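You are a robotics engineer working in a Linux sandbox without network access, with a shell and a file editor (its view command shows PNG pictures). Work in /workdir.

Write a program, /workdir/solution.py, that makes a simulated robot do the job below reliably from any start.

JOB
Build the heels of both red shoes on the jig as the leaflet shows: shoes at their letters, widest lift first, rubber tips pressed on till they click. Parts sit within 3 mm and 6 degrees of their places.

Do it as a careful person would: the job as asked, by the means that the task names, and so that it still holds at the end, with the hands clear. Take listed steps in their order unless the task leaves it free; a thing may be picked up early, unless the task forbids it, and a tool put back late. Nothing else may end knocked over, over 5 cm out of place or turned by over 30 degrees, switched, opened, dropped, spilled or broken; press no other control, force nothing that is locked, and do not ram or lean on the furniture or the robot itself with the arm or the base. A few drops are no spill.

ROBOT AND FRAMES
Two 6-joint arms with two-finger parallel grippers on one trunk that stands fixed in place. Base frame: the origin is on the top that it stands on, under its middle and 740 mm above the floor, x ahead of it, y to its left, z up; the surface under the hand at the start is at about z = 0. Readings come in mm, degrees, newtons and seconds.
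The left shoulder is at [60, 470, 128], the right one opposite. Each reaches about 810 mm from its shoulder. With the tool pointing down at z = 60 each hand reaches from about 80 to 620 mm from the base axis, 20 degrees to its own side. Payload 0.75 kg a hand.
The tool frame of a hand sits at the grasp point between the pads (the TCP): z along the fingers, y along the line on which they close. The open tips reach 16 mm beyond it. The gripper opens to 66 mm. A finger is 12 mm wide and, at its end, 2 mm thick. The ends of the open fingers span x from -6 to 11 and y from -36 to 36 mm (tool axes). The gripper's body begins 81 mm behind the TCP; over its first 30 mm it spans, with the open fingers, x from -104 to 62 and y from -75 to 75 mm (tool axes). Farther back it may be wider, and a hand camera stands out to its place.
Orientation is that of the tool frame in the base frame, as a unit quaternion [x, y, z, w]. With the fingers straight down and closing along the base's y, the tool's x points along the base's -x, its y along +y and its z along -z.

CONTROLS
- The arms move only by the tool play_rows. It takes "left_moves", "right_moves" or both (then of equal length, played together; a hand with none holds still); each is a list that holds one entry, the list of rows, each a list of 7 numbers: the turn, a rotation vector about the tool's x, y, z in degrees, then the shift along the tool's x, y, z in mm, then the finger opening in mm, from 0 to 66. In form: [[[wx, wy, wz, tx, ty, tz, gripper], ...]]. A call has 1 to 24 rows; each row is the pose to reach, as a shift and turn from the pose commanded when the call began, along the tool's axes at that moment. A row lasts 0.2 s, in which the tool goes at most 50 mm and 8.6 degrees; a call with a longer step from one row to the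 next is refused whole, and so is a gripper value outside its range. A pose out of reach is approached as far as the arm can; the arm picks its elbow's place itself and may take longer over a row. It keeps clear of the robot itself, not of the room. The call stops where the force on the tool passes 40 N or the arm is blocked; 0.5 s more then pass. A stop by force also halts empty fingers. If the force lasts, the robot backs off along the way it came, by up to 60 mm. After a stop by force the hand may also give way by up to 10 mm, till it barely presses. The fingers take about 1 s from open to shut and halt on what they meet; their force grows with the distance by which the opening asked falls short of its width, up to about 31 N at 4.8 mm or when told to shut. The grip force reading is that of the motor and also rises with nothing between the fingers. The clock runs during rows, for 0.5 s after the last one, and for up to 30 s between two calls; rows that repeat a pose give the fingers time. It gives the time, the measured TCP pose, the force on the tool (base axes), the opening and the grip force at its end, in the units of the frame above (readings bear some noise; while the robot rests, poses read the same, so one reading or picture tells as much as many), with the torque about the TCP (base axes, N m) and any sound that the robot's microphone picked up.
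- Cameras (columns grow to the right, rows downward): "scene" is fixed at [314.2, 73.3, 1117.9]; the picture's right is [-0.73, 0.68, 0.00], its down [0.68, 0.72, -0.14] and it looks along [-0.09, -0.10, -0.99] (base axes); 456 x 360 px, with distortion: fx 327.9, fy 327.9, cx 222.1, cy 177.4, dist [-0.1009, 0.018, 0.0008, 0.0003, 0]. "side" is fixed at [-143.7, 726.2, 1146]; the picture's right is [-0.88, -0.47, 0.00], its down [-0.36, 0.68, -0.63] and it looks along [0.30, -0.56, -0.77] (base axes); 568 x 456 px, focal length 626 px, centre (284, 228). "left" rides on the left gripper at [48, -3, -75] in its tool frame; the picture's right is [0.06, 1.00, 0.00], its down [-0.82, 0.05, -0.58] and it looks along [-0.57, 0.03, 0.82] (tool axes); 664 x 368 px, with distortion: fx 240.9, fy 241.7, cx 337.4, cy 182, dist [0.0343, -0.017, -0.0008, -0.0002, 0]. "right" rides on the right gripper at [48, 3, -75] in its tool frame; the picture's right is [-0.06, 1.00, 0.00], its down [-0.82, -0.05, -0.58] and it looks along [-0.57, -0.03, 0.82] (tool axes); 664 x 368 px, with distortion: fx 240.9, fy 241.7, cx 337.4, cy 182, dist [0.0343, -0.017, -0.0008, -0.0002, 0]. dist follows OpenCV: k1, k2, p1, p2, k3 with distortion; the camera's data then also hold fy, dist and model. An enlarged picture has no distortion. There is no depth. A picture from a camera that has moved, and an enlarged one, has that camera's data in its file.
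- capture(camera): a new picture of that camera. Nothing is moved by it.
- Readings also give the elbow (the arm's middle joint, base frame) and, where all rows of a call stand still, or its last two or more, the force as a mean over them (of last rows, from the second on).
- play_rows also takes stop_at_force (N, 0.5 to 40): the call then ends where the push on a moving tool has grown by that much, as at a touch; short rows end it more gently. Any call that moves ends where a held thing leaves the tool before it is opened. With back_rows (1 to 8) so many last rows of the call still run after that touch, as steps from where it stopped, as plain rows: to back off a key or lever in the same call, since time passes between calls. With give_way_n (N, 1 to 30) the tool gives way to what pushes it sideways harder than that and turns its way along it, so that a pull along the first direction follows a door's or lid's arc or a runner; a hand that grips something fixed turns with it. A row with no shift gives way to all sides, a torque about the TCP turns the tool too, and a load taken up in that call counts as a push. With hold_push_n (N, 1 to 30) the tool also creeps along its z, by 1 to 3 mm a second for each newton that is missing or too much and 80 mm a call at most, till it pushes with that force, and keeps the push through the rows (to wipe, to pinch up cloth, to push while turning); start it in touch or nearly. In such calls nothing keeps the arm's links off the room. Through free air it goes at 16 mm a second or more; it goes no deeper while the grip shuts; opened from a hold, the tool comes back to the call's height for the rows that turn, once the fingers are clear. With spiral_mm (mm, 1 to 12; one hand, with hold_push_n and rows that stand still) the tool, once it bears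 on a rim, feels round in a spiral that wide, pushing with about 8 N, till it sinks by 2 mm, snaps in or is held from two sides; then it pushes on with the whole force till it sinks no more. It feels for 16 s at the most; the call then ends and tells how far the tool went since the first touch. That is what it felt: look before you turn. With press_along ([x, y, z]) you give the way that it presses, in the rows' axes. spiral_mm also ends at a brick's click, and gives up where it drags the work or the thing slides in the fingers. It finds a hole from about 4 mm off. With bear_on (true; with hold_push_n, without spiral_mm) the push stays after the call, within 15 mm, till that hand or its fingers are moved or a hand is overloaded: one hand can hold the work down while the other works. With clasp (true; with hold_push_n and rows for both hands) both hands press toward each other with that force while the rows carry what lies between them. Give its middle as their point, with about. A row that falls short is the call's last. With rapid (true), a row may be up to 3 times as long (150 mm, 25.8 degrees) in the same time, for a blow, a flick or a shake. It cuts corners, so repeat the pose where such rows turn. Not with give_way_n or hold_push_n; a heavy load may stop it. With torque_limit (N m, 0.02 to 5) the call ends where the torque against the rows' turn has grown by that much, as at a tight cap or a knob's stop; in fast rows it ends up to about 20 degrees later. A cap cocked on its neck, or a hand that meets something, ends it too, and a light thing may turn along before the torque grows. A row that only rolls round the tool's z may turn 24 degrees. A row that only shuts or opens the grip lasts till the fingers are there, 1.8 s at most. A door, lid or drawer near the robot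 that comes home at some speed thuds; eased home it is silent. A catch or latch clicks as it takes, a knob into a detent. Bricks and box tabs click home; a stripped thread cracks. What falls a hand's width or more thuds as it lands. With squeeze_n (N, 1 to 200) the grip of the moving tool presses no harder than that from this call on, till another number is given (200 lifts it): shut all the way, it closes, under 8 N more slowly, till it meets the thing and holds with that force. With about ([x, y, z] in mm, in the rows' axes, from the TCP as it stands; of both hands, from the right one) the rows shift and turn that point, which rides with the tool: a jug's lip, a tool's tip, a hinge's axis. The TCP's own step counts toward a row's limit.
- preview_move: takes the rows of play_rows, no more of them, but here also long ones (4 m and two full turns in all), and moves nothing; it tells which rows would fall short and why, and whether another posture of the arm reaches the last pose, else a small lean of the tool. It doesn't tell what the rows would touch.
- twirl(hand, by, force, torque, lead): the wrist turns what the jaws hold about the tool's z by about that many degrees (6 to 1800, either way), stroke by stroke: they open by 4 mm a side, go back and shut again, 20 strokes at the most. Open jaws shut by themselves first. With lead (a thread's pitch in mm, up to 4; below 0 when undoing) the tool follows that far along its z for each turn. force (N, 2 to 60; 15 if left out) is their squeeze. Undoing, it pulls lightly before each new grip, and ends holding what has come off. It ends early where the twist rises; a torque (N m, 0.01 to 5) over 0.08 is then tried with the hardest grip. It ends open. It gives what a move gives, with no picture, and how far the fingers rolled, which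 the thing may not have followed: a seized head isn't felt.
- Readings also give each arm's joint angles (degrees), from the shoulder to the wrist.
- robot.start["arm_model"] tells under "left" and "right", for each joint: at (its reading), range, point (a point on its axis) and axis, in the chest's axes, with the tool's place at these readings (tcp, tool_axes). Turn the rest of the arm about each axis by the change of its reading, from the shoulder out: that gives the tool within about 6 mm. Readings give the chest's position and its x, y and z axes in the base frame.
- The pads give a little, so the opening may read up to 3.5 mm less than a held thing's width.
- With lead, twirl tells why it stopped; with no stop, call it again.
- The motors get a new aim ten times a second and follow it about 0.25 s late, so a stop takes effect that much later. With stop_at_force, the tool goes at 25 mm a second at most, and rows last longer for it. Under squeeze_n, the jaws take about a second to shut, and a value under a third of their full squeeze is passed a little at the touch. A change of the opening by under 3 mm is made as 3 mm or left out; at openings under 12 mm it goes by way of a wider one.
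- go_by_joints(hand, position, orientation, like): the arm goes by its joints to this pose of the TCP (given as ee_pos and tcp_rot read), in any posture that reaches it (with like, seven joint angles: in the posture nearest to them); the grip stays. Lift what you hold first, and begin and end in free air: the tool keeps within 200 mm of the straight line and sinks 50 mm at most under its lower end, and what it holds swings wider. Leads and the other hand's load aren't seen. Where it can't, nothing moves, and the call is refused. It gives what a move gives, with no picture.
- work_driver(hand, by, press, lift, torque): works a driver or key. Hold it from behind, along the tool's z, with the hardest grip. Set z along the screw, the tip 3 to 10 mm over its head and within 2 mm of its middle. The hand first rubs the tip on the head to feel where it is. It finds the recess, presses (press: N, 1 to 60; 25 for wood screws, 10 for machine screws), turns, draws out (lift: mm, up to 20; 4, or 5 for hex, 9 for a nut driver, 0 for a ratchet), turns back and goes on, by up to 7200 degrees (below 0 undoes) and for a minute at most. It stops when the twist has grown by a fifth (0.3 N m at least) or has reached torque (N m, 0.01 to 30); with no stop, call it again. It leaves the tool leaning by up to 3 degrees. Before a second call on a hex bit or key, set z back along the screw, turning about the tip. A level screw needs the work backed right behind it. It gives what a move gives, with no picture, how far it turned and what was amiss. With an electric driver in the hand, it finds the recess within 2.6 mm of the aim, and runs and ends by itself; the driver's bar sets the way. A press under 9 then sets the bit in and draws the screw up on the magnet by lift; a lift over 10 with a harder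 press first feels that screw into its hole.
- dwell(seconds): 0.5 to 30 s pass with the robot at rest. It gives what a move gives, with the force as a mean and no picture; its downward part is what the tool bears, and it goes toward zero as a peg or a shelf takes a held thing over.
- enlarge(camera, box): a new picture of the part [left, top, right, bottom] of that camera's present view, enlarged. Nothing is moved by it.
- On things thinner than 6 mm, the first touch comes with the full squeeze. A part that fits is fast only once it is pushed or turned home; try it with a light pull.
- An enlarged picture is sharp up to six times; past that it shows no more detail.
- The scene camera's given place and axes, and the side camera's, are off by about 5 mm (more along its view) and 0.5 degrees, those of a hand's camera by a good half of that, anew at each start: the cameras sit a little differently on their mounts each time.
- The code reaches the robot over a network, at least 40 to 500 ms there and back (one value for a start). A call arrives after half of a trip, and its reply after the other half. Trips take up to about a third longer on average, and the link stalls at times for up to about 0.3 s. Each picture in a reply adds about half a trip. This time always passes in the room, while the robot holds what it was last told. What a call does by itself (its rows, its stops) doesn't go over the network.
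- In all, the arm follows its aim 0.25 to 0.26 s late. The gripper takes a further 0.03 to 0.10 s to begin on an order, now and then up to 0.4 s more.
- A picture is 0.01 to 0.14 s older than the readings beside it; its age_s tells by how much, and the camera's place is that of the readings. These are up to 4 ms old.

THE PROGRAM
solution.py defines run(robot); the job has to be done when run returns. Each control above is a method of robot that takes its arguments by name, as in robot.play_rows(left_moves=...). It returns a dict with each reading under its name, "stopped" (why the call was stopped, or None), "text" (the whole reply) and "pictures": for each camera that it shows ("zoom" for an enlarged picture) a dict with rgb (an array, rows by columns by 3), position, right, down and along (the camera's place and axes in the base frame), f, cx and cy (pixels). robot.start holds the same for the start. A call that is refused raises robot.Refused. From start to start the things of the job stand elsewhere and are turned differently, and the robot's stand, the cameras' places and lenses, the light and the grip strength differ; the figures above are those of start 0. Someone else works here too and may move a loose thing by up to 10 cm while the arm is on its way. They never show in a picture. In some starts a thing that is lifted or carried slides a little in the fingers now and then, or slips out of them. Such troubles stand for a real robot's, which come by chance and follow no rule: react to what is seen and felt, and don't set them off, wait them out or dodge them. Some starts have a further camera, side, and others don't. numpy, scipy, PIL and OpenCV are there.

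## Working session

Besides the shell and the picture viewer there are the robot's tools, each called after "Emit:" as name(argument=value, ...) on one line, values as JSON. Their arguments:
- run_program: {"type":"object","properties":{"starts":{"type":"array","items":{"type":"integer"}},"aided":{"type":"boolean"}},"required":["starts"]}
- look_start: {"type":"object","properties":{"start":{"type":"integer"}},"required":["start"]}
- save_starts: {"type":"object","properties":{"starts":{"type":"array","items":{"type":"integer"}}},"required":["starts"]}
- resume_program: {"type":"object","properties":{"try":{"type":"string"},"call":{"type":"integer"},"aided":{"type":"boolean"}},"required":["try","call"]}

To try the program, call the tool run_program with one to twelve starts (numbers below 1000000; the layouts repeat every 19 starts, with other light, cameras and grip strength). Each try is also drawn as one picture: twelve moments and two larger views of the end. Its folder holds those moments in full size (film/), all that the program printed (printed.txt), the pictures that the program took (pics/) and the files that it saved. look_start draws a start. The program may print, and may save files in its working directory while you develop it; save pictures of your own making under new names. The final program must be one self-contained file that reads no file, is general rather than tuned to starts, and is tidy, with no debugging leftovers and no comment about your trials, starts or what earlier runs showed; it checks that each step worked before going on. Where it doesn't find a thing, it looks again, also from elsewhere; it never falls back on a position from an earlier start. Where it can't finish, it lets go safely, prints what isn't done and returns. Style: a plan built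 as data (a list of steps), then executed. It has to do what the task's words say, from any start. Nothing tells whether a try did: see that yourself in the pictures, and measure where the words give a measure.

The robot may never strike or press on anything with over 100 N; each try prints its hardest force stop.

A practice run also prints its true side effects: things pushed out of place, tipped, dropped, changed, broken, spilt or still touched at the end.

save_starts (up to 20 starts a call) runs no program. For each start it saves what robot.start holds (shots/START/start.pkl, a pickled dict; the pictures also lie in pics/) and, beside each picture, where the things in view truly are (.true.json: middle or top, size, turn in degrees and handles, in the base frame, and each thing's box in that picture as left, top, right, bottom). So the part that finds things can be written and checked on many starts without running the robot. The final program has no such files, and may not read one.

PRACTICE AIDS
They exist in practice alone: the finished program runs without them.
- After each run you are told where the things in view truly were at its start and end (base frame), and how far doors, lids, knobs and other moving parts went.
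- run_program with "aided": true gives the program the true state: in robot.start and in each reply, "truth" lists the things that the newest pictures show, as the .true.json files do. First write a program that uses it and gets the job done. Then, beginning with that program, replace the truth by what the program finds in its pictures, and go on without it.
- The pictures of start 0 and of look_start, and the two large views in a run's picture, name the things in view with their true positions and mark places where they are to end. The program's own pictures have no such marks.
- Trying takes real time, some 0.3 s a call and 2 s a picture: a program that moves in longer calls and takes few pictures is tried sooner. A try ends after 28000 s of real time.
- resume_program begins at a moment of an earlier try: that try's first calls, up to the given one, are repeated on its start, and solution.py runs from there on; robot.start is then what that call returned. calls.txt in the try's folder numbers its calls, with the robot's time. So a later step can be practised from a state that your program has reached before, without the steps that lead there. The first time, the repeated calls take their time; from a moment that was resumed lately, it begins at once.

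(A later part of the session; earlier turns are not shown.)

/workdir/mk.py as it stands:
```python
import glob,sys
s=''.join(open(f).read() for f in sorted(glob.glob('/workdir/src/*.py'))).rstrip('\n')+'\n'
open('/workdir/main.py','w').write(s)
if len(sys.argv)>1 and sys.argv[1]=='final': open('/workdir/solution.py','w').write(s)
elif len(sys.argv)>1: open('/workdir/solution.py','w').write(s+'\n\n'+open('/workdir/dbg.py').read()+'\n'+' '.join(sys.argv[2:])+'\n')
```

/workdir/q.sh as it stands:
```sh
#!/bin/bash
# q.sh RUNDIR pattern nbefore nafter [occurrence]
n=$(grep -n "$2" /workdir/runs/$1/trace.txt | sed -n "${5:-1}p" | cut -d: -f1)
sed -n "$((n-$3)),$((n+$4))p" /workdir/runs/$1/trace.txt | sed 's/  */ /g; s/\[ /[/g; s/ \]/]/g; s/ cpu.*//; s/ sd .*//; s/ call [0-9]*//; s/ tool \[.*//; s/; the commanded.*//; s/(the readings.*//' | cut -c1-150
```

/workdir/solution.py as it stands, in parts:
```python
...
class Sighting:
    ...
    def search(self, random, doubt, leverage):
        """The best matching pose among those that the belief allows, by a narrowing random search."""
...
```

Emit:
run_program(starts=[212,213,217,218,219,222,224,225,226,228,249,264])

```text
start 212: the program ran to its end; ended at 711 s after 362 calls; force stops 0; side effects: none; picture: runs/043_start212/film.png
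truly, at the start (base frame, mm): heeling jig middle [330.0, 25.0, 59.0], turned -90.0 degrees; left red shoe middle [339.0, 207.0, 73.0], turned 1.0 degrees; brown heel lift middle [336.0, 307.0, 20.0], turned 1.0 degrees; cream heel lift middle [251.0, 306.0, 20.0], turned 1.0 degrees; orange heel lift middle [421.0, 307.0, 20.0], turned 1.0 degrees; grey heel lift middle [335.0, 389.0, 20.0], turned 1.0 degrees; right red shoe middle [340.0, -158.0, 73.0], turned 0.0 degrees; brown heel lift middle [423.0, -339.0, 20.0], turned 0.0 degrees; cream heel lift middle [338.0, -339.0, 20.0], turned 0.0 degrees; orange heel lift middle [253.0, -257.0, 20.0], turned 0.0 degrees; grey heel lift middle [339.0, -257.0, 20.0], turned 0.0 degrees; rubber heel tip middle [421.0, 389.0, 20.0], turned 1.0 degrees; rubber heel tip middle [254.0, -339.0, 20.0], turned 0.0 degrees; right heel parts board middle [340.0, -245.0, 51.0], turned -90.0 degrees; left heel parts board middle [338.0, 295.0, 51.0], turned -89.0 degrees; leaflet middle [632.0, -7.0, 133.0], turned -90.0 degrees
truly, at the end (base frame, mm): heeling jig middle [330.0, 25.0, 59.0], turned -90.0 degrees; left red shoe middle [330.0, 78.0, 89.0], turned 0.0 degrees; brown heel lift middle [244.0, 77.0, 115.0], turned 0.0 degrees; cream heel lift middle [244.0, 78.0, 122.0], turned 0.0 degrees; orange heel lift middle [244.0, 77.0, 129.0], turned -1.0 degrees; grey heel lift middle [244.0, 77.0, 136.0], turned -1.0 degrees; right red shoe middle [330.0, -28.0, 89.0], turned 0.0 degrees; brown heel lift middle [245.0, -27.0, 115.0], turned 0.0 degrees; cream heel lift middle [245.0, -28.0, 122.0], turned 0.0 degrees; orange heel lift middle [245.0, -27.0, 129.0], turned 0.0 degrees; grey heel lift middle [245.0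, -27.0, 136.0], turned 0.0 degrees; rubber heel tip middle [244.0, 77.0, 144.0], turned 0.0 degrees; rubber heel tip middle [245.0, -27.0, 144.0], turned 0.0 degrees; left heel parts board middle [338.0, 295.0, 51.0], turned -89.0 degrees; right heel parts board middle [340.0, -245.0, 51.0], turned -90.0 degrees; duster middle [264.0, 555.0, 19.0], its own corners [[333.0, 600.0, 1.0], [312.0, 526.0, 18.0], [174.0, 504.0, 1.0], [177.0, 586.0, 11.0]], 24% lying open
Both heels are built.

start 213: the program ran to its end; ended at 661 s after 363 calls; force stops 0; side effects: none; picture: runs/043_start213/film.png
truly, at the start (base frame, mm): heeling jig middle [330.0, -25.0, 59.0], turned -90.0 degrees; left red shoe middle [336.0, 157.0, 73.0], turned -2.0 degrees; brown heel lift middle [337.0, 256.0, 20.0], turned -2.0 degrees; cream heel lift middle [252.0, 259.0, 20.0], turned -2.0 degrees; orange heel lift middle [422.0, 254.0, 20.0], turned -2.0 degrees; grey heel lift middle [340.0, 338.0, 20.0], turned -2.0 degrees; right red shoe middle [333.0, -214.0, 73.0], turned 1.0 degrees; brown heel lift middle [420.0, -394.0, 20.0], turned 1.0 degrees; cream heel lift middle [335.0, -396.0, 20.0], turned 1.0 degrees; orange heel lift middle [248.0, -315.0, 20.0], turned 1.0 degrees; grey heel lift middle [334.0, -314.0, 20.0], turned 1.0 degrees; rubber heel tip middle [425.0, 336.0, 20.0], turned -2.0 degrees; rubber heel tip middle [250.0, -397.0, 20.0], turned 1.0 degrees; right heel parts board middle [335.0, -302.0, 51.0], turned -89.0 degrees; left heel parts board middle [339.0, 244.0, 51.0], turned -92.0 degrees; leaflet middle [593.0, -130.0, 133.0], turned -93.0 degrees
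truly, at the end (base frame, mm): heeling jig middle [330.0, -25.0, 59.0], turned -90.0 degrees; left red shoe middle [330.0, 28.0, 89.0], turned 0.0 degrees; brown heel lift middle [245.0, 27.0, 115.0], turned 0.0 degrees; cream heel lift middle [245.0, 27.0, 122.0], turned 0.0 degrees; orange heel lift middle [245.0, 27.0, 129.0], turned 0.0 degrees; grey heel lift middle [245.0, 27.0, 136.0], turned 0.0 degrees; right red shoe middle [330.0, -78.0, 89.0], turned 0.0 degrees; brown heel lift middle [245.0, -77.0, 115.0], turned 0.0 degrees; cream heel lift middle [245.0, -76.0, 122.0], turned 0.0 degrees; orange heel lift middle [245.0, -77.0, 129.0], turned 0.0 degrees; grey heel lift middle [245.0, -77.0, 136.0], turned 0.0 degrees; rubber heel tip middle [245.0, 27.0, 144.0], turned 0.0 degrees; rubber heel tip middle [245.0, -77.0, 144.0], turned 0.0 degrees; right heel parts board middle [335.0, -301.0, 51.0], turned -89.0 degrees; left heel parts board middle [339.0, 244.0, 51.0], turned -92.0 degrees; duster middle [264.0, 505.0, 19.0], its own corners [[333.0, 550.0, 1.0], [312.0, 476.0, 18.0], [174.0, 454.0, 1.0], [177.0, 536.0, 11.0]], 24% lying open
Both heels are built.

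start 217: the program ran to its end; ended at 712 s after 373 calls; force stops 0; side effects: none; picture: runs/043_start217/film.png
truly, at the start (base frame, mm): heeling jig middle [330.0, 25.0, 59.0], turned -90.0 degrees; left red shoe middle [340.0, 208.0, 73.0], turned 0.0 degrees; brown heel lift middle [338.0, 307.0, 20.0], turned 0.0 degrees; cream heel lift middle [253.0, 307.0, 20.0], turned 0.0 degrees; orange heel lift middle [423.0, 307.0, 20.0], turned 0.0 degrees; grey heel lift middle [339.0, 389.0, 20.0], turned 0.0 degrees; right red shoe middle [346.0, -142.0, 73.0], turned -2.0 degrees; brown heel lift middle [424.0, -326.0, 20.0], turned -2.0 degrees; cream heel lift middle [339.0, -323.0, 20.0], turned -2.0 degrees; orange heel lift middle [257.0, -238.0, 20.0], turned -2.0 degrees; grey heel lift middle [342.0, -241.0, 20.0], turned -2.0 degrees; rubber heel tip middle [424.0, 389.0, 20.0], turned 0.0 degrees; rubber heel tip middle [254.0, -320.0, 20.0], turned -2.0 degrees; right heel parts board middle [344.0, -229.0, 51.0], turned -92.0 degrees; left heel parts board middle [340.0, 295.0, 51.0], turned -90.0 degrees; leaflet middle [618.0, 92.0, 133.0], turned -94.0 degrees
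truly, at the end (base frame, mm): heeling jig middle [330.0, 25.0, 59.0], turned -90.0 degrees; left red shoe middle [330.0, 78.0, 89.0], turned 0.0 degrees; brown heel lift middle [245.0, 76.0, 115.0], turned 0.0 degrees; cream heel lift middle [245.0, 77.0, 122.0], turned 0.0 degrees; orange heel lift middle [245.0, 76.0, 129.0], turned 0.0 degrees; grey heel lift middle [245.0, 77.0, 136.0], turned 0.0 degrees; right red shoe middle [330.0, -28.0, 89.0], turned 0.0 degrees; brown heel lift middle [245.0, -27.0, 115.0], turned 0.0 degrees; cream heel lift middle [245.0, -28.0, 122.0], turned 0.0 degrees; orange heel lift middle [245.0, -27.0, 129.0], turned 0.0 degrees; grey heel lift middle [245.0, -28.0, 136.0], turned 0.0 degrees; rubber heel tip middle [245.0, 77.0, 144.0], turned -1.0 degrees; rubber heel tip middle [245.0, -27.0, 144.0], turned 0.0 degrees; left heel parts board middle [340.0, 295.0, 51.0], turned -90.0 degrees; right heel parts board middle [344.0, -229.0, 51.0], turned -92.0 degrees; duster middle [264.0, 555.0, 19.0], its own corners [[333.0, 600.0, 1.0], [312.0, 526.0, 18.0], [174.0, 504.0, 1.0], [177.0, 586.0, 11.0]], 24% lying open
Both heels are built.

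start 218: the program ran to its end; ended at 738 s after 354 calls; force stops 0; side effects: none; picture: runs/043_start218/film.png
truly, at the start (base frame, mm): heeling jig middle [330.0, 25.0, 59.0], turned -90.0 degrees; left red shoe middle [336.0, 227.0, 73.0], turned -4.0 degrees; brown heel lift middle [341.0, 326.0, 20.0], turned -4.0 degrees; cream heel lift middle [256.0, 331.0, 20.0], turned -4.0 degrees; orange heel lift middle [426.0, 321.0, 20.0], turned -4.0 degrees; grey heel lift middle [346.0, 408.0, 20.0], turned -4.0 degrees; right red shoe middle [337.0, -161.0, 73.0], turned 0.0 degrees; brown heel lift middle [421.0, -342.0, 20.0], turned 0.0 degrees; cream heel lift middle [336.0, -343.0, 20.0], turned 0.0 degrees; orange heel lift middle [251.0, -261.0, 20.0], turned 0.0 degrees; grey heel lift middle [336.0, -261.0, 20.0], turned 0.0 degrees; rubber heel tip middle [431.0, 402.0, 20.0], turned -4.0 degrees; rubber heel tip middle [252.0, -343.0, 20.0], turned 0.0 degrees; right heel parts board middle [338.0, -249.0, 51.0], turned -90.0 degrees; leaflet middle [614.0, -22.0, 133.0], turned -89.0 degrees; left heel parts board middle [342.0, 314.0, 51.0], turned -94.0 degrees
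truly, at the end (base frame, mm): heeling jig middle [330.0, 25.0, 59.0], turned -90.0 degrees; left red shoe middle [330.0, 78.0, 89.0], turned 0.0 degrees; brown heel lift middle [245.0, 77.0, 115.0], turned 1.0 degrees; cream heel lift middle [245.0, 78.0, 122.0], turned 0.0 degrees; orange heel lift middle [245.0, 77.0, 129.0], turned 0.0 degrees; grey heel lift middle [245.0, 77.0, 136.0], turned 1.0 degrees; right red shoe middle [330.0, -28.0, 89.0], turned 0.0 degrees; brown heel lift middle [245.0, -27.0, 115.0], turned 2.0 degrees; cream heel lift middle [245.0, -26.0, 122.0], turned 0.0 degrees; orange heel lift middle [245.0, -27.0, 129.0], turned 0.0 degrees; grey heel lift middle [245.0, -26.0, 136.0], turned 0.0 degrees; rubber heel tip middle [245.0, 77.0, 144.0], turned -1.0 degrees; rubber heel tip middle [245.0, -27.0, 144.0], turned 0.0 degrees; left heel parts board middle [342.0, 314.0, 51.0], turned -94.0 degrees; right heel parts board middle [338.0, -248.0, 51.0], turned -90.0 degrees; duster middle [264.0, 555.0, 19.0], its own corners [[333.0, 600.0, 1.0], [312.0, 526.0, 18.0], [174.0, 504.0, 1.0], [177.0, 586.0, 11.0]], 24% lying open
Both heels are built.

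start 219: the program ran to its end; ended at 690 s after 369 calls; force stops 0; side effects: none; picture: runs/043_start219/film.png
truly, at the start (base frame, mm): heeling jig middle [330.0, -25.0, 59.0], turned -90.0 degrees; left red shoe middle [347.0, 159.0, 73.0], turned -1.0 degrees; brown heel lift middle [347.0, 258.0, 20.0], turned -1.0 degrees; cream heel lift middle [262.0, 260.0, 20.0], turned -1.0 degrees; orange heel lift middle [432.0, 256.0, 20.0], turned -1.0 degrees; grey heel lift middle [349.0, 340.0, 20.0], turned -1.0 degrees; right red shoe middle [344.0, -206.0, 73.0], turned 3.0 degrees; brown heel lift middle [437.0, -383.0, 20.0], turned 3.0 degrees; cream heel lift middle [352.0, -387.0, 20.0], turned 3.0 degrees; orange heel lift middle [263.0, -310.0, 20.0], turned 3.0 degrees; grey heel lift middle [348.0, -305.0, 20.0], turned 3.0 degrees; rubber heel tip middle [434.0, 338.0, 20.0], turned -1.0 degrees; rubber heel tip middle [267.0, -392.0, 20.0], turned 3.0 degrees; left heel parts board middle [349.0, 246.0, 51.0], turned -91.0 degrees; right heel parts board middle [349.0, -293.0, 51.0], turned -87.0 degrees; leaflet middle [616.0, 50.0, 133.0], turned -86.0 degrees
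truly, at the end (base frame, mm): heeling jig middle [330.0, -25.0, 59.0], turned -90.0 degrees; left red shoe middle [330.0, 28.0, 89.0], turned 0.0 degrees; brown heel lift middle [245.0, 27.0, 115.0], turned 1.0 degrees; cream heel lift middle [245.0, 27.0, 122.0], turned 1.0 degrees; orange heel lift middle [245.0, 27.0, 129.0], turned 0.0 degrees; grey heel lift middle [245.0, 27.0, 136.0], turned 0.0 degrees; right red shoe middle [330.0, -78.0, 89.0], turned 0.0 degrees; brown heel lift middle [245.0, -77.0, 115.0], turned 1.0 degrees; cream heel lift middle [245.0, -77.0, 122.0], turned 0.0 degrees; orange heel lift middle [245.0, -77.0, 129.0], turned 1.0 degrees; grey heel lift middle [245.0, -77.0, 136.0], turned 0.0 degrees; rubber heel tip middle [245.0, 27.0, 144.0], turned 0.0 degrees; rubber heel tip middle [245.0, -77.0, 144.0], turned 0.0 degrees; right heel parts board middle [349.0, -293.0, 51.0], turned -87.0 degrees; left heel parts board middle [349.0, 246.0, 51.0], turned -91.0 degrees; duster middle [264.0, 505.0, 19.0], its own corners [[333.0, 550.0, 1.0], [312.0, 476.0, 18.0], [174.0, 454.0, 1.0], [177.0, 536.0, 11.0]], 24% lying open
Both heels are built.

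start 222: the program ran to its end; ended at 645 s after 341 calls; force stops 0; side effects: none; picture: runs/043_start222/film.png
truly, at the start (base frame, mm): heeling jig middle [330.0, 25.0, 59.0], turned -90.0 degrees; left red shoe middle [345.0, 231.0, 73.0], turned -6.0 degrees; brown heel lift middle [353.0, 330.0, 20.0], turned -6.0 degrees; cream heel lift middle [268.0, 339.0, 20.0], turned -6.0 degrees; orange heel lift middle [437.0, 322.0, 20.0], turned -6.0 degrees; grey heel lift middle [361.0, 412.0, 20.0], turned -6.0 degrees; right red shoe middle [339.0, -160.0, 73.0], turned 1.0 degrees; brown heel lift middle [425.0, -340.0, 20.0], turned 1.0 degrees; cream heel lift middle [340.0, -341.0, 20.0], turned 1.0 degrees; orange heel lift middle [254.0, -260.0, 20.0], turned 1.0 degrees; grey heel lift middle [339.0, -259.0, 20.0], turned 1.0 degrees; rubber heel tip middle [446.0, 404.0, 20.0], turned -6.0 degrees; rubber heel tip middle [255.0, -342.0, 20.0], turned 1.0 degrees; right heel parts board middle [340.0, -247.0, 51.0], turned -89.0 degrees; left heel parts board middle [353.0, 318.0, 51.0], turned -96.0 degrees; leaflet middle [618.0, 93.0, 133.0], turned -90.0 degrees
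truly, at the end (base frame, mm): heeling jig middle [330.0, 25.0, 59.0], turned -90.0 degrees; left red shoe middle [330.0, 78.0, 89.0], turned 0.0 degrees; brown heel lift middle [245.0, 77.0, 115.0], turned 0.0 degrees; cream heel lift middle [245.0, 77.0, 122.0], turned 0.0 degrees; orange heel lift middle [244.0, 77.0, 129.0], turned -1.0 degrees; grey heel lift middle [245.0, 77.0, 136.0], turned 0.0 degrees; right red shoe middle [330.0, -28.0, 89.0], turned 0.0 degrees; brown heel lift middle [245.0, -27.0, 115.0], turned 0.0 degrees; cream heel lift middle [245.0, -27.0, 122.0], turned 1.0 degrees; orange heel lift middle [245.0, -27.0, 129.0], turned 1.0 degrees; grey heel lift middle [245.0, -27.0, 136.0], turned 0.0 degrees; rubber heel tip middle [245.0, 77.0, 144.0], turned 0.0 degrees; rubber heel tip middle [245.0, -27.0, 144.0], turned 1.0 degrees; left heel parts board middle [353.0, 318.0, 51.0], turned -96.0 degrees; right heel parts board middle [340.0, -247.0, 51.0], turned -89.0 degrees; duster middle [264.0, 555.0, 19.0], its own corners [[333.0, 600.0, 1.0], [312.0, 526.0, 18.0], [174.0, 504.0, 1.0], [177.0, 586.0, 11.0]], 24% lying open
Both heels are built.

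start 224: the program ran to its end; ended at 741 s after 367 calls; force stops 0; side effects: none; picture: runs/043_start224/film.png
truly, at the start (base frame, mm): heeling jig middle [330.0, 25.0, 59.0], turned -90.0 degrees; left red shoe middle [344.0, 232.0, 73.0], turned -5.0 degrees; brown heel lift middle [351.0, 331.0, 20.0], turned -5.0 degrees; cream heel lift middle [266.0, 338.0, 20.0], turned -5.0 degrees; orange heel lift middle [435.0, 324.0, 20.0], turned -5.0 degrees; grey heel lift middle [358.0, 413.0, 20.0], turned -5.0 degrees; right red shoe middle [339.0, -164.0, 73.0], turned 0.0 degrees; brown heel lift middle [422.0, -346.0, 20.0], turned 0.0 degrees; cream heel lift middle [337.0, -346.0, 20.0], turned 0.0 degrees; orange heel lift middle [252.0, -264.0, 20.0], turned 0.0 degrees; grey heel lift middle [337.0, -264.0, 20.0], turned 0.0 degrees; rubber heel tip middle [443.0, 405.0, 20.0], turned -5.0 degrees; rubber heel tip middle [252.0, -346.0, 20.0], turned 0.0 degrees; right heel parts board middle [339.0, -252.0, 51.0], turned -90.0 degrees; leaflet middle [625.0, -33.0, 133.0], turned -90.0 degrees; left heel parts board middle [351.0, 319.0, 51.0], turned -95.0 degrees
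truly, at the end (base frame, mm): heeling jig middle [330.0, 25.0, 59.0], turned -90.0 degrees; left red shoe middle [330.0, 78.0, 89.0], turned 0.0 degrees; brown heel lift middle [245.0, 77.0, 115.0], turned -1.0 degrees; cream heel lift middle [245.0, 77.0, 122.0], turned 0.0 degrees; orange heel lift middle [245.0, 77.0, 129.0], turned 0.0 degrees; grey heel lift middle [245.0, 77.0, 136.0], turned 0.0 degrees; right red shoe middle [330.0, -28.0, 89.0], turned 0.0 degrees; brown heel lift middle [245.0, -28.0, 115.0], turned 0.0 degrees; cream heel lift middle [245.0, -27.0, 122.0], turned -1.0 degrees; orange heel lift middle [245.0, -27.0, 129.0], turned 1.0 degrees; grey heel lift middle [245.0, -27.0, 136.0], turned 1.0 degrees; rubber heel tip middle [245.0, 77.0, 144.0], turned 0.0 degrees; rubber heel tip middle [245.0, -27.0, 144.0], turned 0.0 degrees; left heel parts board middle [351.0, 319.0, 51.0], turned -95.0 degrees; right heel parts board middle [339.0, -252.0, 51.0], turned -90.0 degrees; duster middle [264.0, 555.0, 19.0], its own corners [[333.0, 600.0, 1.0], [312.0, 526.0, 18.0], [174.0, 504.0, 1.0], [177.0, 586.0, 11.0]], 24% lying open
Setback at 'set the left shoe on the jig': the left shoe did not go on
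Both heels are built.

start 225: the program ran to its end; ended at 732 s after 360 calls; force stops 0; side effects: none; picture: runs/043_start225/film.png
truly, at the start (base frame, mm): heeling jig middle [330.0, 25.0, 59.0], turned -90.0 degrees; left red shoe middle [347.0, 225.0, 73.0], turned 3.0 degrees; brown heel lift middle [340.0, 324.0, 20.0], turned 3.0 degrees; cream heel lift middle [255.0, 319.0, 20.0], turned 3.0 degrees; orange heel lift middle [425.0, 329.0, 20.0], turned 3.0 degrees; grey heel lift middle [335.0, 406.0, 20.0], turned 3.0 degrees; right red shoe middle [340.0, -158.0, 73.0], turned 0.0 degrees; brown heel lift middle [423.0, -339.0, 20.0], turned 0.0 degrees; cream heel lift middle [339.0, -339.0, 20.0], turned 0.0 degrees; orange heel lift middle [254.0, -257.0, 20.0], turned 0.0 degrees; grey heel lift middle [339.0, -257.0, 20.0], turned 0.0 degrees; rubber heel tip middle [420.0, 411.0, 20.0], turned 3.0 degrees; rubber heel tip middle [254.0, -339.0, 20.0], turned 0.0 degrees; right heel parts board middle [340.0, -245.0, 51.0], turned -90.0 degrees; left heel parts board middle [342.0, 312.0, 51.0], turned -87.0 degrees; leaflet middle [605.0, -48.0, 133.0], turned -86.0 degrees
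truly, at the end (base frame, mm): heeling jig middle [330.0, 25.0, 59.0], turned -90.0 degrees; left red shoe middle [330.0, 78.0, 89.0], turned 0.0 degrees; brown heel lift middle [245.0, 77.0, 115.0], turned 1.0 degrees; cream heel lift middle [245.0, 77.0, 122.0], turned 0.0 degrees; orange heel lift middle [245.0, 77.0, 129.0], turned 0.0 degrees; grey heel lift middle [245.0, 77.0, 136.0], turned 0.0 degrees; right red shoe middle [330.0, -27.0, 89.0], turned 0.0 degrees; brown heel lift middle [245.0, -27.0, 115.0], turned -2.0 degrees; cream heel lift middle [245.0, -27.0, 122.0], turned 0.0 degrees; orange heel lift middle [245.0, -26.0, 129.0], turned -3.0 degrees; grey heel lift middle [245.0, -26.0, 136.0], turned 0.0 degrees; rubber heel tip middle [245.0, 77.0, 144.0], turned 0.0 degrees; rubber heel tip middle [245.0, -26.0, 144.0], turned 1.0 degrees; left heel parts board middle [342.0, 312.0, 51.0], turned -87.0 degrees; right heel parts board middle [340.0, -244.0, 51.0], turned -90.0 degrees; duster middle [264.0, 555.0, 19.0], its own corners [[333.0, 600.0, 1.0], [312.0, 526.0, 18.0], [174.0, 504.0, 1.0], [177.0, 586.0, 11.0]], 24% lying open
Both heels are built.

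start 226: the program ran to its end; ended at 877 s after 384 calls; force stops 0; side effects: none; picture: runs/043_start226/film.png
truly, at the start (base frame, mm): heeling jig middle [330.0, -25.0, 59.0], turned -90.0 degrees; left red shoe middle [346.0, 168.0, 73.0], turned 3.0 degrees; brown heel lift middle [339.0, 267.0, 20.0], turned 3.0 degrees; cream heel lift middle [254.0, 262.0, 20.0], turned 3.0 degrees; orange heel lift middle [424.0, 271.0, 20.0], turned 3.0 degrees; grey heel lift middle [335.0, 349.0, 20.0], turned 3.0 degrees; right red shoe middle [257.0, -166.0, 29.0], turned -158.0 degrees; brown heel lift middle [421.0, -402.0, 20.0], turned 1.0 degrees; cream heel lift middle [337.0, -404.0, 20.0], turned 1.0 degrees; orange heel lift middle [250.0, -323.0, 20.0], turned 1.0 degrees; grey heel lift middle [335.0, -322.0, 20.0], turned 1.0 degrees; rubber heel tip middle [420.0, 353.0, 20.0], turned 3.0 degrees; rubber heel tip middle [252.0, -405.0, 20.0], turned 1.0 degrees; duster middle [264.0, 505.0, 19.0], its own corners [[333.0, 550.0, 1.0], [312.0, 476.0, 18.0], [174.0, 454.0, 1.0], [177.0, 536.0, 11.0]], 24% lying open; lasting pin middle [492.0, 670.0, 26.0], turned -90.0 degrees; cork filler middle [425.0, 700.0, 20.0], turned -90.0 degrees
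truly, at the end (base frame, mm): heeling jig middle [330.0, -25.0, 59.0], turned -90.0 degrees; left red shoe middle [330.0, 28.0, 89.0], turned 0.0 degrees; brown heel lift middle [245.0, 28.0, 115.0], turned 0.0 degrees; cream heel lift middle [245.0, 28.0, 122.0], turned 0.0 degrees; orange heel lift middle [245.0, 28.0, 129.0], turned 0.0 degrees; grey heel lift middle [245.0, 27.0, 136.0], turned 1.0 degrees; right red shoe middle [330.0, -78.0, 89.0], turned 0.0 degrees; brown heel lift middle [245.0, -77.0, 115.0], turned 0.0 degrees; cream heel lift middle [245.0, -77.0, 122.0], turned 1.0 degrees; orange heel lift middle [245.0, -77.0, 129.0], turned 0.0 degrees; grey heel lift middle [245.0, -77.0, 136.0], turned 0.0 degrees; rubber heel tip middle [245.0, 27.0, 144.0], turned 0.0 degrees; rubber heel tip middle [245.0, -77.0, 144.0], turned 0.0 degrees; right heel parts board middle [337.0, -310.0, 51.0], turned -89.0 degrees; left heel parts board middle [342.0, 254.0, 51.0], turned -87.0 degrees; duster middle [264.0, 505.0, 19.0], its own corners [[333.0, 550.0, 1.0], [312.0, 476.0, 18.0], [174.0, 454.0, 1.0], [177.0, 536.0, 11.0]], 24% lying open
Setback at 'set the right shoe on the jig': the right shoe has yet to be taken by its waist
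Both heels are built.

start 228: the program ran to its end; ended at 785 s after 341 calls; force stops 0; side effects: none; picture: runs/043_start228/film.png
truly, at the start (base frame, mm): heeling jig middle [330.0, -25.0, 59.0], turned -90.0 degrees; left red shoe middle [342.0, 175.0, 73.0], turned 0.0 degrees; brown heel lift middle [339.0, 275.0, 20.0], turned 1.0 degrees; cream heel lift middle [254.0, 274.0, 20.0], turned 1.0 degrees; orange heel lift middle [424.0, 275.0, 20.0], turned 1.0 degrees; grey heel lift middle [339.0, 357.0, 20.0], turned 1.0 degrees; right red shoe middle [346.0, -217.0, 73.0], turned 1.0 degrees; brown heel lift middle [432.0, -397.0, 20.0], turned 1.0 degrees; cream heel lift middle [347.0, -398.0, 20.0], turned 1.0 degrees; orange heel lift middle [261.0, -317.0, 20.0], turned 1.0 degrees; grey heel lift middle [346.0, -316.0, 20.0], turned 1.0 degrees; rubber heel tip middle [424.0, 357.0, 20.0], turned 1.0 degrees; rubber heel tip middle [262.0, -399.0, 20.0], turned 1.0 degrees; right heel parts board middle [347.0, -304.0, 51.0], turned -89.0 degrees; left heel parts board middle [341.0, 263.0, 51.0], turned -89.0 degrees; leaflet middle [611.0, 11.0, 133.0], turned -85.0 degrees
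truly, at the end (base frame, mm): heeling jig middle [330.0, -25.0, 59.0], turned -90.0 degrees; left red shoe middle [330.0, 28.0, 89.0], turned 0.0 degrees; brown heel lift middle [245.0, 27.0, 115.0], turned 0.0 degrees; cream heel lift middle [245.0, 27.0, 122.0], turned 0.0 degrees; orange heel lift middle [245.0, 27.0, 129.0], turned 0.0 degrees; grey heel lift middle [245.0, 27.0, 136.0], turned -1.0 degrees; right red shoe middle [330.0, -78.0, 89.0], turned 0.0 degrees; brown heel lift middle [245.0, -77.0, 115.0], turned -1.0 degrees; cream heel lift middle [245.0, -77.0, 122.0], turned -1.0 degrees; orange heel lift middle [245.0, -77.0, 129.0], turned 1.0 degrees; grey heel lift middle [245.0, -77.0, 136.0], turned 1.0 degrees; rubber heel tip middle [245.0, 27.0, 144.0], turned 0.0 degrees; rubber heel tip middle [245.0, -77.0, 144.0], turned 0.0 degrees; right heel parts board middle [347.0, -304.0, 51.0], turned -89.0 degrees; left heel parts board middle [341.0, 263.0, 51.0], turned -89.0 degrees; duster middle [264.0, 505.0, 19.0], its own corners [[333.0, 550.0, 1.0], [312.0, 476.0, 18.0], [174.0, 454.0, 1.0], [177.0, 536.0, 11.0]], 24% lying open
Both heels are built.

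start 249: the program ran to its end; ended at 835 s after 433 calls; force stops 0; side effects: none; picture: runs/043_start249/film.png
truly, at the start (base frame, mm): heeling jig middle [330.0, 75.0, 59.0], turned -90.0 degrees; left red shoe middle [314.0, 243.0, 67.0], turned -1.0 degrees; brown heel lift middle [338.0, 357.0, 20.0], turned 0.0 degrees; cream heel lift middle [253.0, 357.0, 20.0], turned 0.0 degrees; orange heel lift middle [423.0, 357.0, 20.0], turned 0.0 degrees; grey heel lift middle [339.0, 439.0, 20.0], turned 0.0 degrees; right red shoe middle [303.0, -77.0, 33.0], turned -147.0 degrees; brown heel lift middle [448.0, -288.0, 20.0], turned -2.0 degrees; cream heel lift middle [364.0, -285.0, 20.0], turned -2.0 degrees; orange heel lift middle [281.0, -200.0, 20.0], turned -2.0 degrees; grey heel lift middle [366.0, -203.0, 20.0], turned -2.0 degrees; rubber heel tip middle [424.0, 439.0, 20.0], turned 0.0 degrees; rubber heel tip middle [279.0, -282.0, 20.0], turned -2.0 degrees; right heel parts board middle [368.0, -191.0, 51.0], turned -92.0 degrees; left heel parts board middle [340.0, 345.0, 51.0], turned -90.0 degrees; leaflet middle [636.0, 131.0, 133.0], turned -93.0 degrees
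truly, at the end (base frame, mm): heeling jig middle [330.0, 75.0, 59.0], turned -90.0 degrees; left red shoe middle [330.0, 128.0, 89.0], turned 0.0 degrees; brown heel lift middle [245.0, 127.0, 115.0], turned 0.0 degrees; cream heel lift middle [245.0, 127.0, 122.0], turned 0.0 degrees; orange heel lift middle [245.0, 127.0, 129.0], turned 0.0 degrees; grey heel lift middle [245.0, 127.0, 136.0], turned 1.0 degrees; right red shoe middle [330.0, 22.0, 89.0], turned 0.0 degrees; brown heel lift middle [245.0, 23.0, 115.0], turned 0.0 degrees; cream heel lift middle [245.0, 24.0, 122.0], turned 0.0 degrees; orange heel lift middle [245.0, 23.0, 129.0], turned 0.0 degrees; grey heel lift middle [245.0, 23.0, 136.0], turned 0.0 degrees; rubber heel tip middle [245.0, 127.0, 144.0], turned 0.0 degrees; rubber heel tip middle [245.0, 23.0, 144.0], turned 0.0 degrees; left heel parts board middle [340.0, 345.0, 51.0], turned -90.0 degrees; right heel parts board middle [369.0, -191.0, 51.0], turned -92.0 degrees; duster middle [264.0, 605.0, 19.0], its own corners [[333.0, 650.0, 1.0], [312.0, 576.0, 18.0], [174.0, 554.0, 1.0], [177.0, 636.0, 11.0]], 24% lying open
Setback at 'set the right shoe on the jig': the right shoe has yet to be taken by its waist
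Setback at 'set the right shoe on the jig': the right shoe does not sit on the jig
Both heels are built.

start 264: the program ran to its end; ended at 806 s after 398 calls; force stops 0; side effects: none; picture: runs/043_start264/film.png
truly, at the start (base frame, mm): heeling jig middle [330.0, -25.0, 59.0], turned -90.0 degrees; left red shoe middle [346.0, 168.0, 73.0], turned 3.0 degrees; brown heel lift middle [339.0, 267.0, 20.0], turned 3.0 degrees; cream heel lift middle [254.0, 262.0, 20.0], turned 3.0 degrees; orange heel lift middle [424.0, 271.0, 20.0], turned 3.0 degrees; grey heel lift middle [335.0, 349.0, 20.0], turned 3.0 degrees; right red shoe middle [257.0, -166.0, 29.0], turned -158.0 degrees; brown heel lift middle [421.0, -402.0, 20.0], turned 1.0 degrees; cream heel lift middle [337.0, -404.0, 20.0], turned 1.0 degrees; orange heel lift middle [250.0, -323.0, 20.0], turned 1.0 degrees; grey heel lift middle [335.0, -322.0, 20.0], turned 1.0 degrees; rubber heel tip middle [420.0, 353.0, 20.0], turned 3.0 degrees; rubber heel tip middle [252.0, -405.0, 20.0], turned 1.0 degrees; duster middle [264.0, 505.0, 19.0], its own corners [[333.0, 550.0, 1.0], [312.0, 476.0, 18.0], [174.0, 454.0, 1.0], [177.0, 536.0, 11.0]], 24% lying open; cork filler middle [425.0, 700.0, 20.0], turned -90.0 degrees; left heel parts board middle [341.0, 255.0, 51.0], turned -87.0 degrees
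truly, at the end (base frame, mm): heeling jig middle [330.0, -25.0, 59.0], turned -90.0 degrees; left red shoe middle [330.0, 28.0, 89.0], turned 0.0 degrees; brown heel lift middle [245.0, 27.0, 115.0], turned 1.0 degrees; cream heel lift middle [245.0, 27.0, 122.0], turned 0.0 degrees; orange heel lift middle [245.0, 27.0, 129.0], turned 0.0 degrees; grey heel lift middle [245.0, 27.0, 136.0], turned 1.0 degrees; right red shoe middle [330.0, -78.0, 89.0], turned 0.0 degrees; brown heel lift middle [245.0, -77.0, 115.0], turned 0.0 degrees; cream heel lift middle [245.0, -76.0, 122.0], turned 0.0 degrees; orange heel lift middle [245.0, -77.0, 129.0], turned 0.0 degrees; grey heel lift middle [245.0, -77.0, 136.0], turned 0.0 degrees; rubber heel tip middle [245.0, 27.0, 144.0], turned 0.0 degrees; rubber heel tip middle [245.0, -77.0, 144.0], turned 0.0 degrees; right heel parts board middle [337.0, -310.0, 51.0], turned -89.0 degrees; left heel parts board middle [342.0, 253.0, 51.0], turned -87.0 degrees; duster middle [264.0, 505.0, 19.0], its own corners [[333.0, 550.0, 1.0], [312.0, 476.0, 18.0], [174.0, 454.0, 1.0], [177.0, 536.0, 11.0]], 24% lying open
Setback at 'set the right shoe on the jig': the right shoe has yet to be taken by its waist
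Both heels are built.
```

```bash
cd /workdir; ./q.sh 043_start224 "did not go on" 16 4 | cut -c1-170; sed -n 262,282p src/f_job.py
```

```text
 play left 10 t184 [313.2 70.1 154.8] ypr[-1.3 -11.6 -0.3] trail [-2.9 0.2 0.6] F [-1.5 1. -2.8] w 50.8 
PIC 29 left
 + left shoe n83 sup0.95 sur0 col0.40 in hand [-56.9 2.5 11.4] ypr[0.8 11.9 0.9]
 play left 10 t187 [311.5 67.3 146.] ypr[-1.2 -11.8 -1.1] trail [-3.4 -1.4 2.4] F [-0.5 -1.2 -1.5] w 50.8 
PIC 30 left
 + left shoe n83 sup0.98 sur0 col0.39 in hand [-57. 2.5 11.3] ypr[0.8 11.9 0.9]
 play left 11 t191 [311.7 69.4 144.7] ypr[-1. -11.8 -1.] trail [-3.6 -0.3 2.2] F [-0.2 -2.3 -1.1] w 50.8 
PIC 31 left
 + left shoe n83 sup0.98 sur0 col0.37 in hand [-57. 2.5 11.4] ypr[0.8 12. 1.]
 play left 7 t194 [314.8 69.5 133.1] ypr[-1.1 -12.1 -0.8] trail [-0.7 0.1 6.] F [0.6 1.6 2.6] w 50.8 
 play left 3 t195 [315.5 70.2 131.5] ypr[-0.9 -12.2 -0.7] trail [-0. 0.8 6.4] F [1.3 0.6 3.] w 50.8 
 == advance 2.3 miss [3.4 1.3 2.3]
PIC 32 left
 - left shoe n75 sup0.97 sur76 col0.40
 + left shoe n75 sup0.99 sur1 col0.40 WIDE5 in hand [-55.9 2.6 14.6] ypr[0.7 15.4 0.5]
 play left 8 t200 [317.1 69.3 143.3] ypr[-0.2 -11.8 -0.1] trail [-3.8 2. -14.5] F [-1.1 -0.1 -8.] w 50.8 
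SETBACK the left shoe did not go on
PIC 33 left
 + left shoe n75 sup0.99 sur0 col0.38 in hand [-55.7 2.6 14.8] ypr[0.7 15.6 0.5]
STEP set the left shoe on the jig
PIC 34 left

# The pull that draws a shoe off its peg.
SHOE_WEIGHT = 6.0
SPINDLE_DEPTH = 24.0
# A held shoe meets the spindle best this far ahead and outward of its seat.
SPINDLE_AIM = (1.3, 1.0)
# How a thing may shift as the fingers close on it, in the tool's axes.
SETTLING = np.array([1.5, 1.0, 2.0, 0.6, 1.5, 0.7])
# How far ahead of the middle between its holes a part is gripped.
PINCH_X = 6.85
# Where a lift is aimed in turn, as seen from its place, till it goes on.
AIMS = [(0, 0), (0, 0), (-1.5, 0), (0, -1.5), (1.5, 0), (0, 1.5)]
# How high a tip perches on the pins before it is pressed, and how far off their middle it may be.
PERCH, TIP_LEEWAY = 2.4, 1.6
PRESS_POINT = hand_pose(4.0, 0, TREAD + FINGER_REACH)
PRESS_FORCES = range(13, 35, 3)
# The least clearance accepted; it is counted beyond a margin of up to 8 mm.
TIGHTEST = -6.0
# How often the hand tries again before it takes a fresh grip.
RETRIES = 3
# The middle of a shoe that lies on the free table behind the left board.
```

View /workdir/runs/043_start249/film.png

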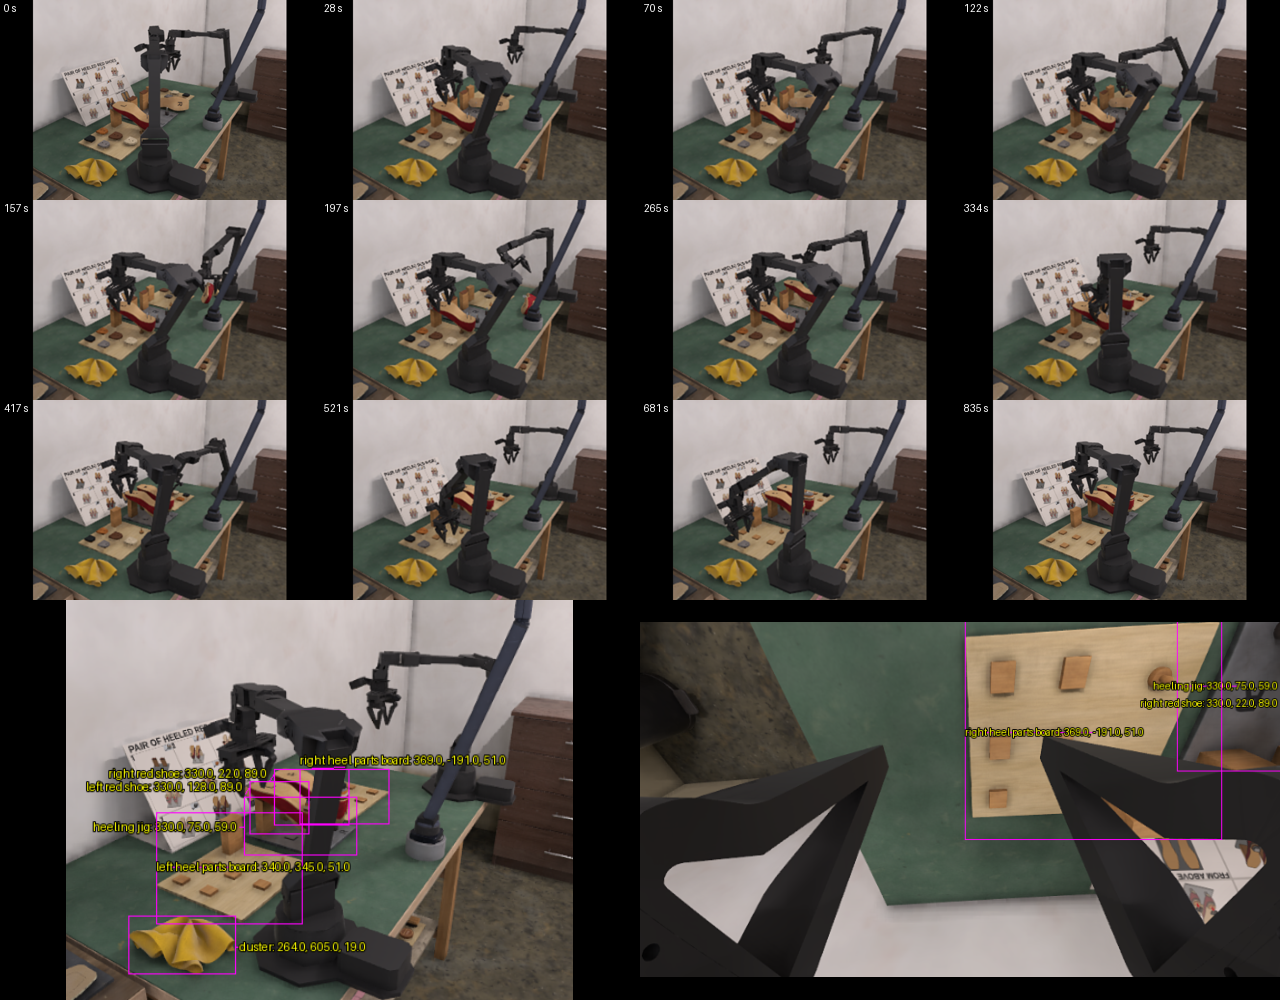

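```bash
cd /workdir && python mk.py final && cp solution.py tmp/final_044.py && awk 'length>120' solution.py; python -m pyflakes solution.py 2>&1 | head; python - <<'EOF'
import re,ast,collections
s=open('solution.py').read(); t=ast.parse(s)
names=collections.Counter(re.findall(r'[A-Za-z_]\w*',s))
defs=[n.name for n in ast.walk(t) if isinstance(n,(ast.FunctionDef,ast.ClassDef))]
tops=[x.id for n in t.body if isinstance(n,ast.Assign) for x in ast.walk(n.targets[0]) if isinstance(x,ast.Name)]
attrs=[x.attr for x in ast.walk(t) if isinstance(x,ast.Attribute) and isinstance(x.ctx,ast.Store)]
print('unused',[d for d in set(defs+tops+attrs) if names[d]<2])
for f in ast.walk(t):
    if isinstance(f,ast.FunctionDef):
        loads={x.id for x in ast.walk(f) if isinstance(x,ast.Name) and isinstance(x.ctx,ast.Load)}
        st={x.id for x in ast.walk(f) if isinstance(x,ast.Name) and isinstance(x.ctx,ast.Store)}|{a.arg for a in f.args.args}
        u=st-loads-{'_','self'}
        if u: print(f.name,u)
print([l for l in s.split('\n') if re.search(r'open\(|pickle|truth|start ?\d|trial run|debug|print\(',l)])
EOF
wc -l solution.py
```

```text
python3.13: No module named pyflakes
unused []
['            print(f"Setback at \'{step.text}\': {setback}")', '            print("Stopped:", trouble)', '            print("Not done:", "; ".join(later.text for later in PLAN[number:] if later.check))', '    print("Both heels are built.")']
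1741 solution.py
```

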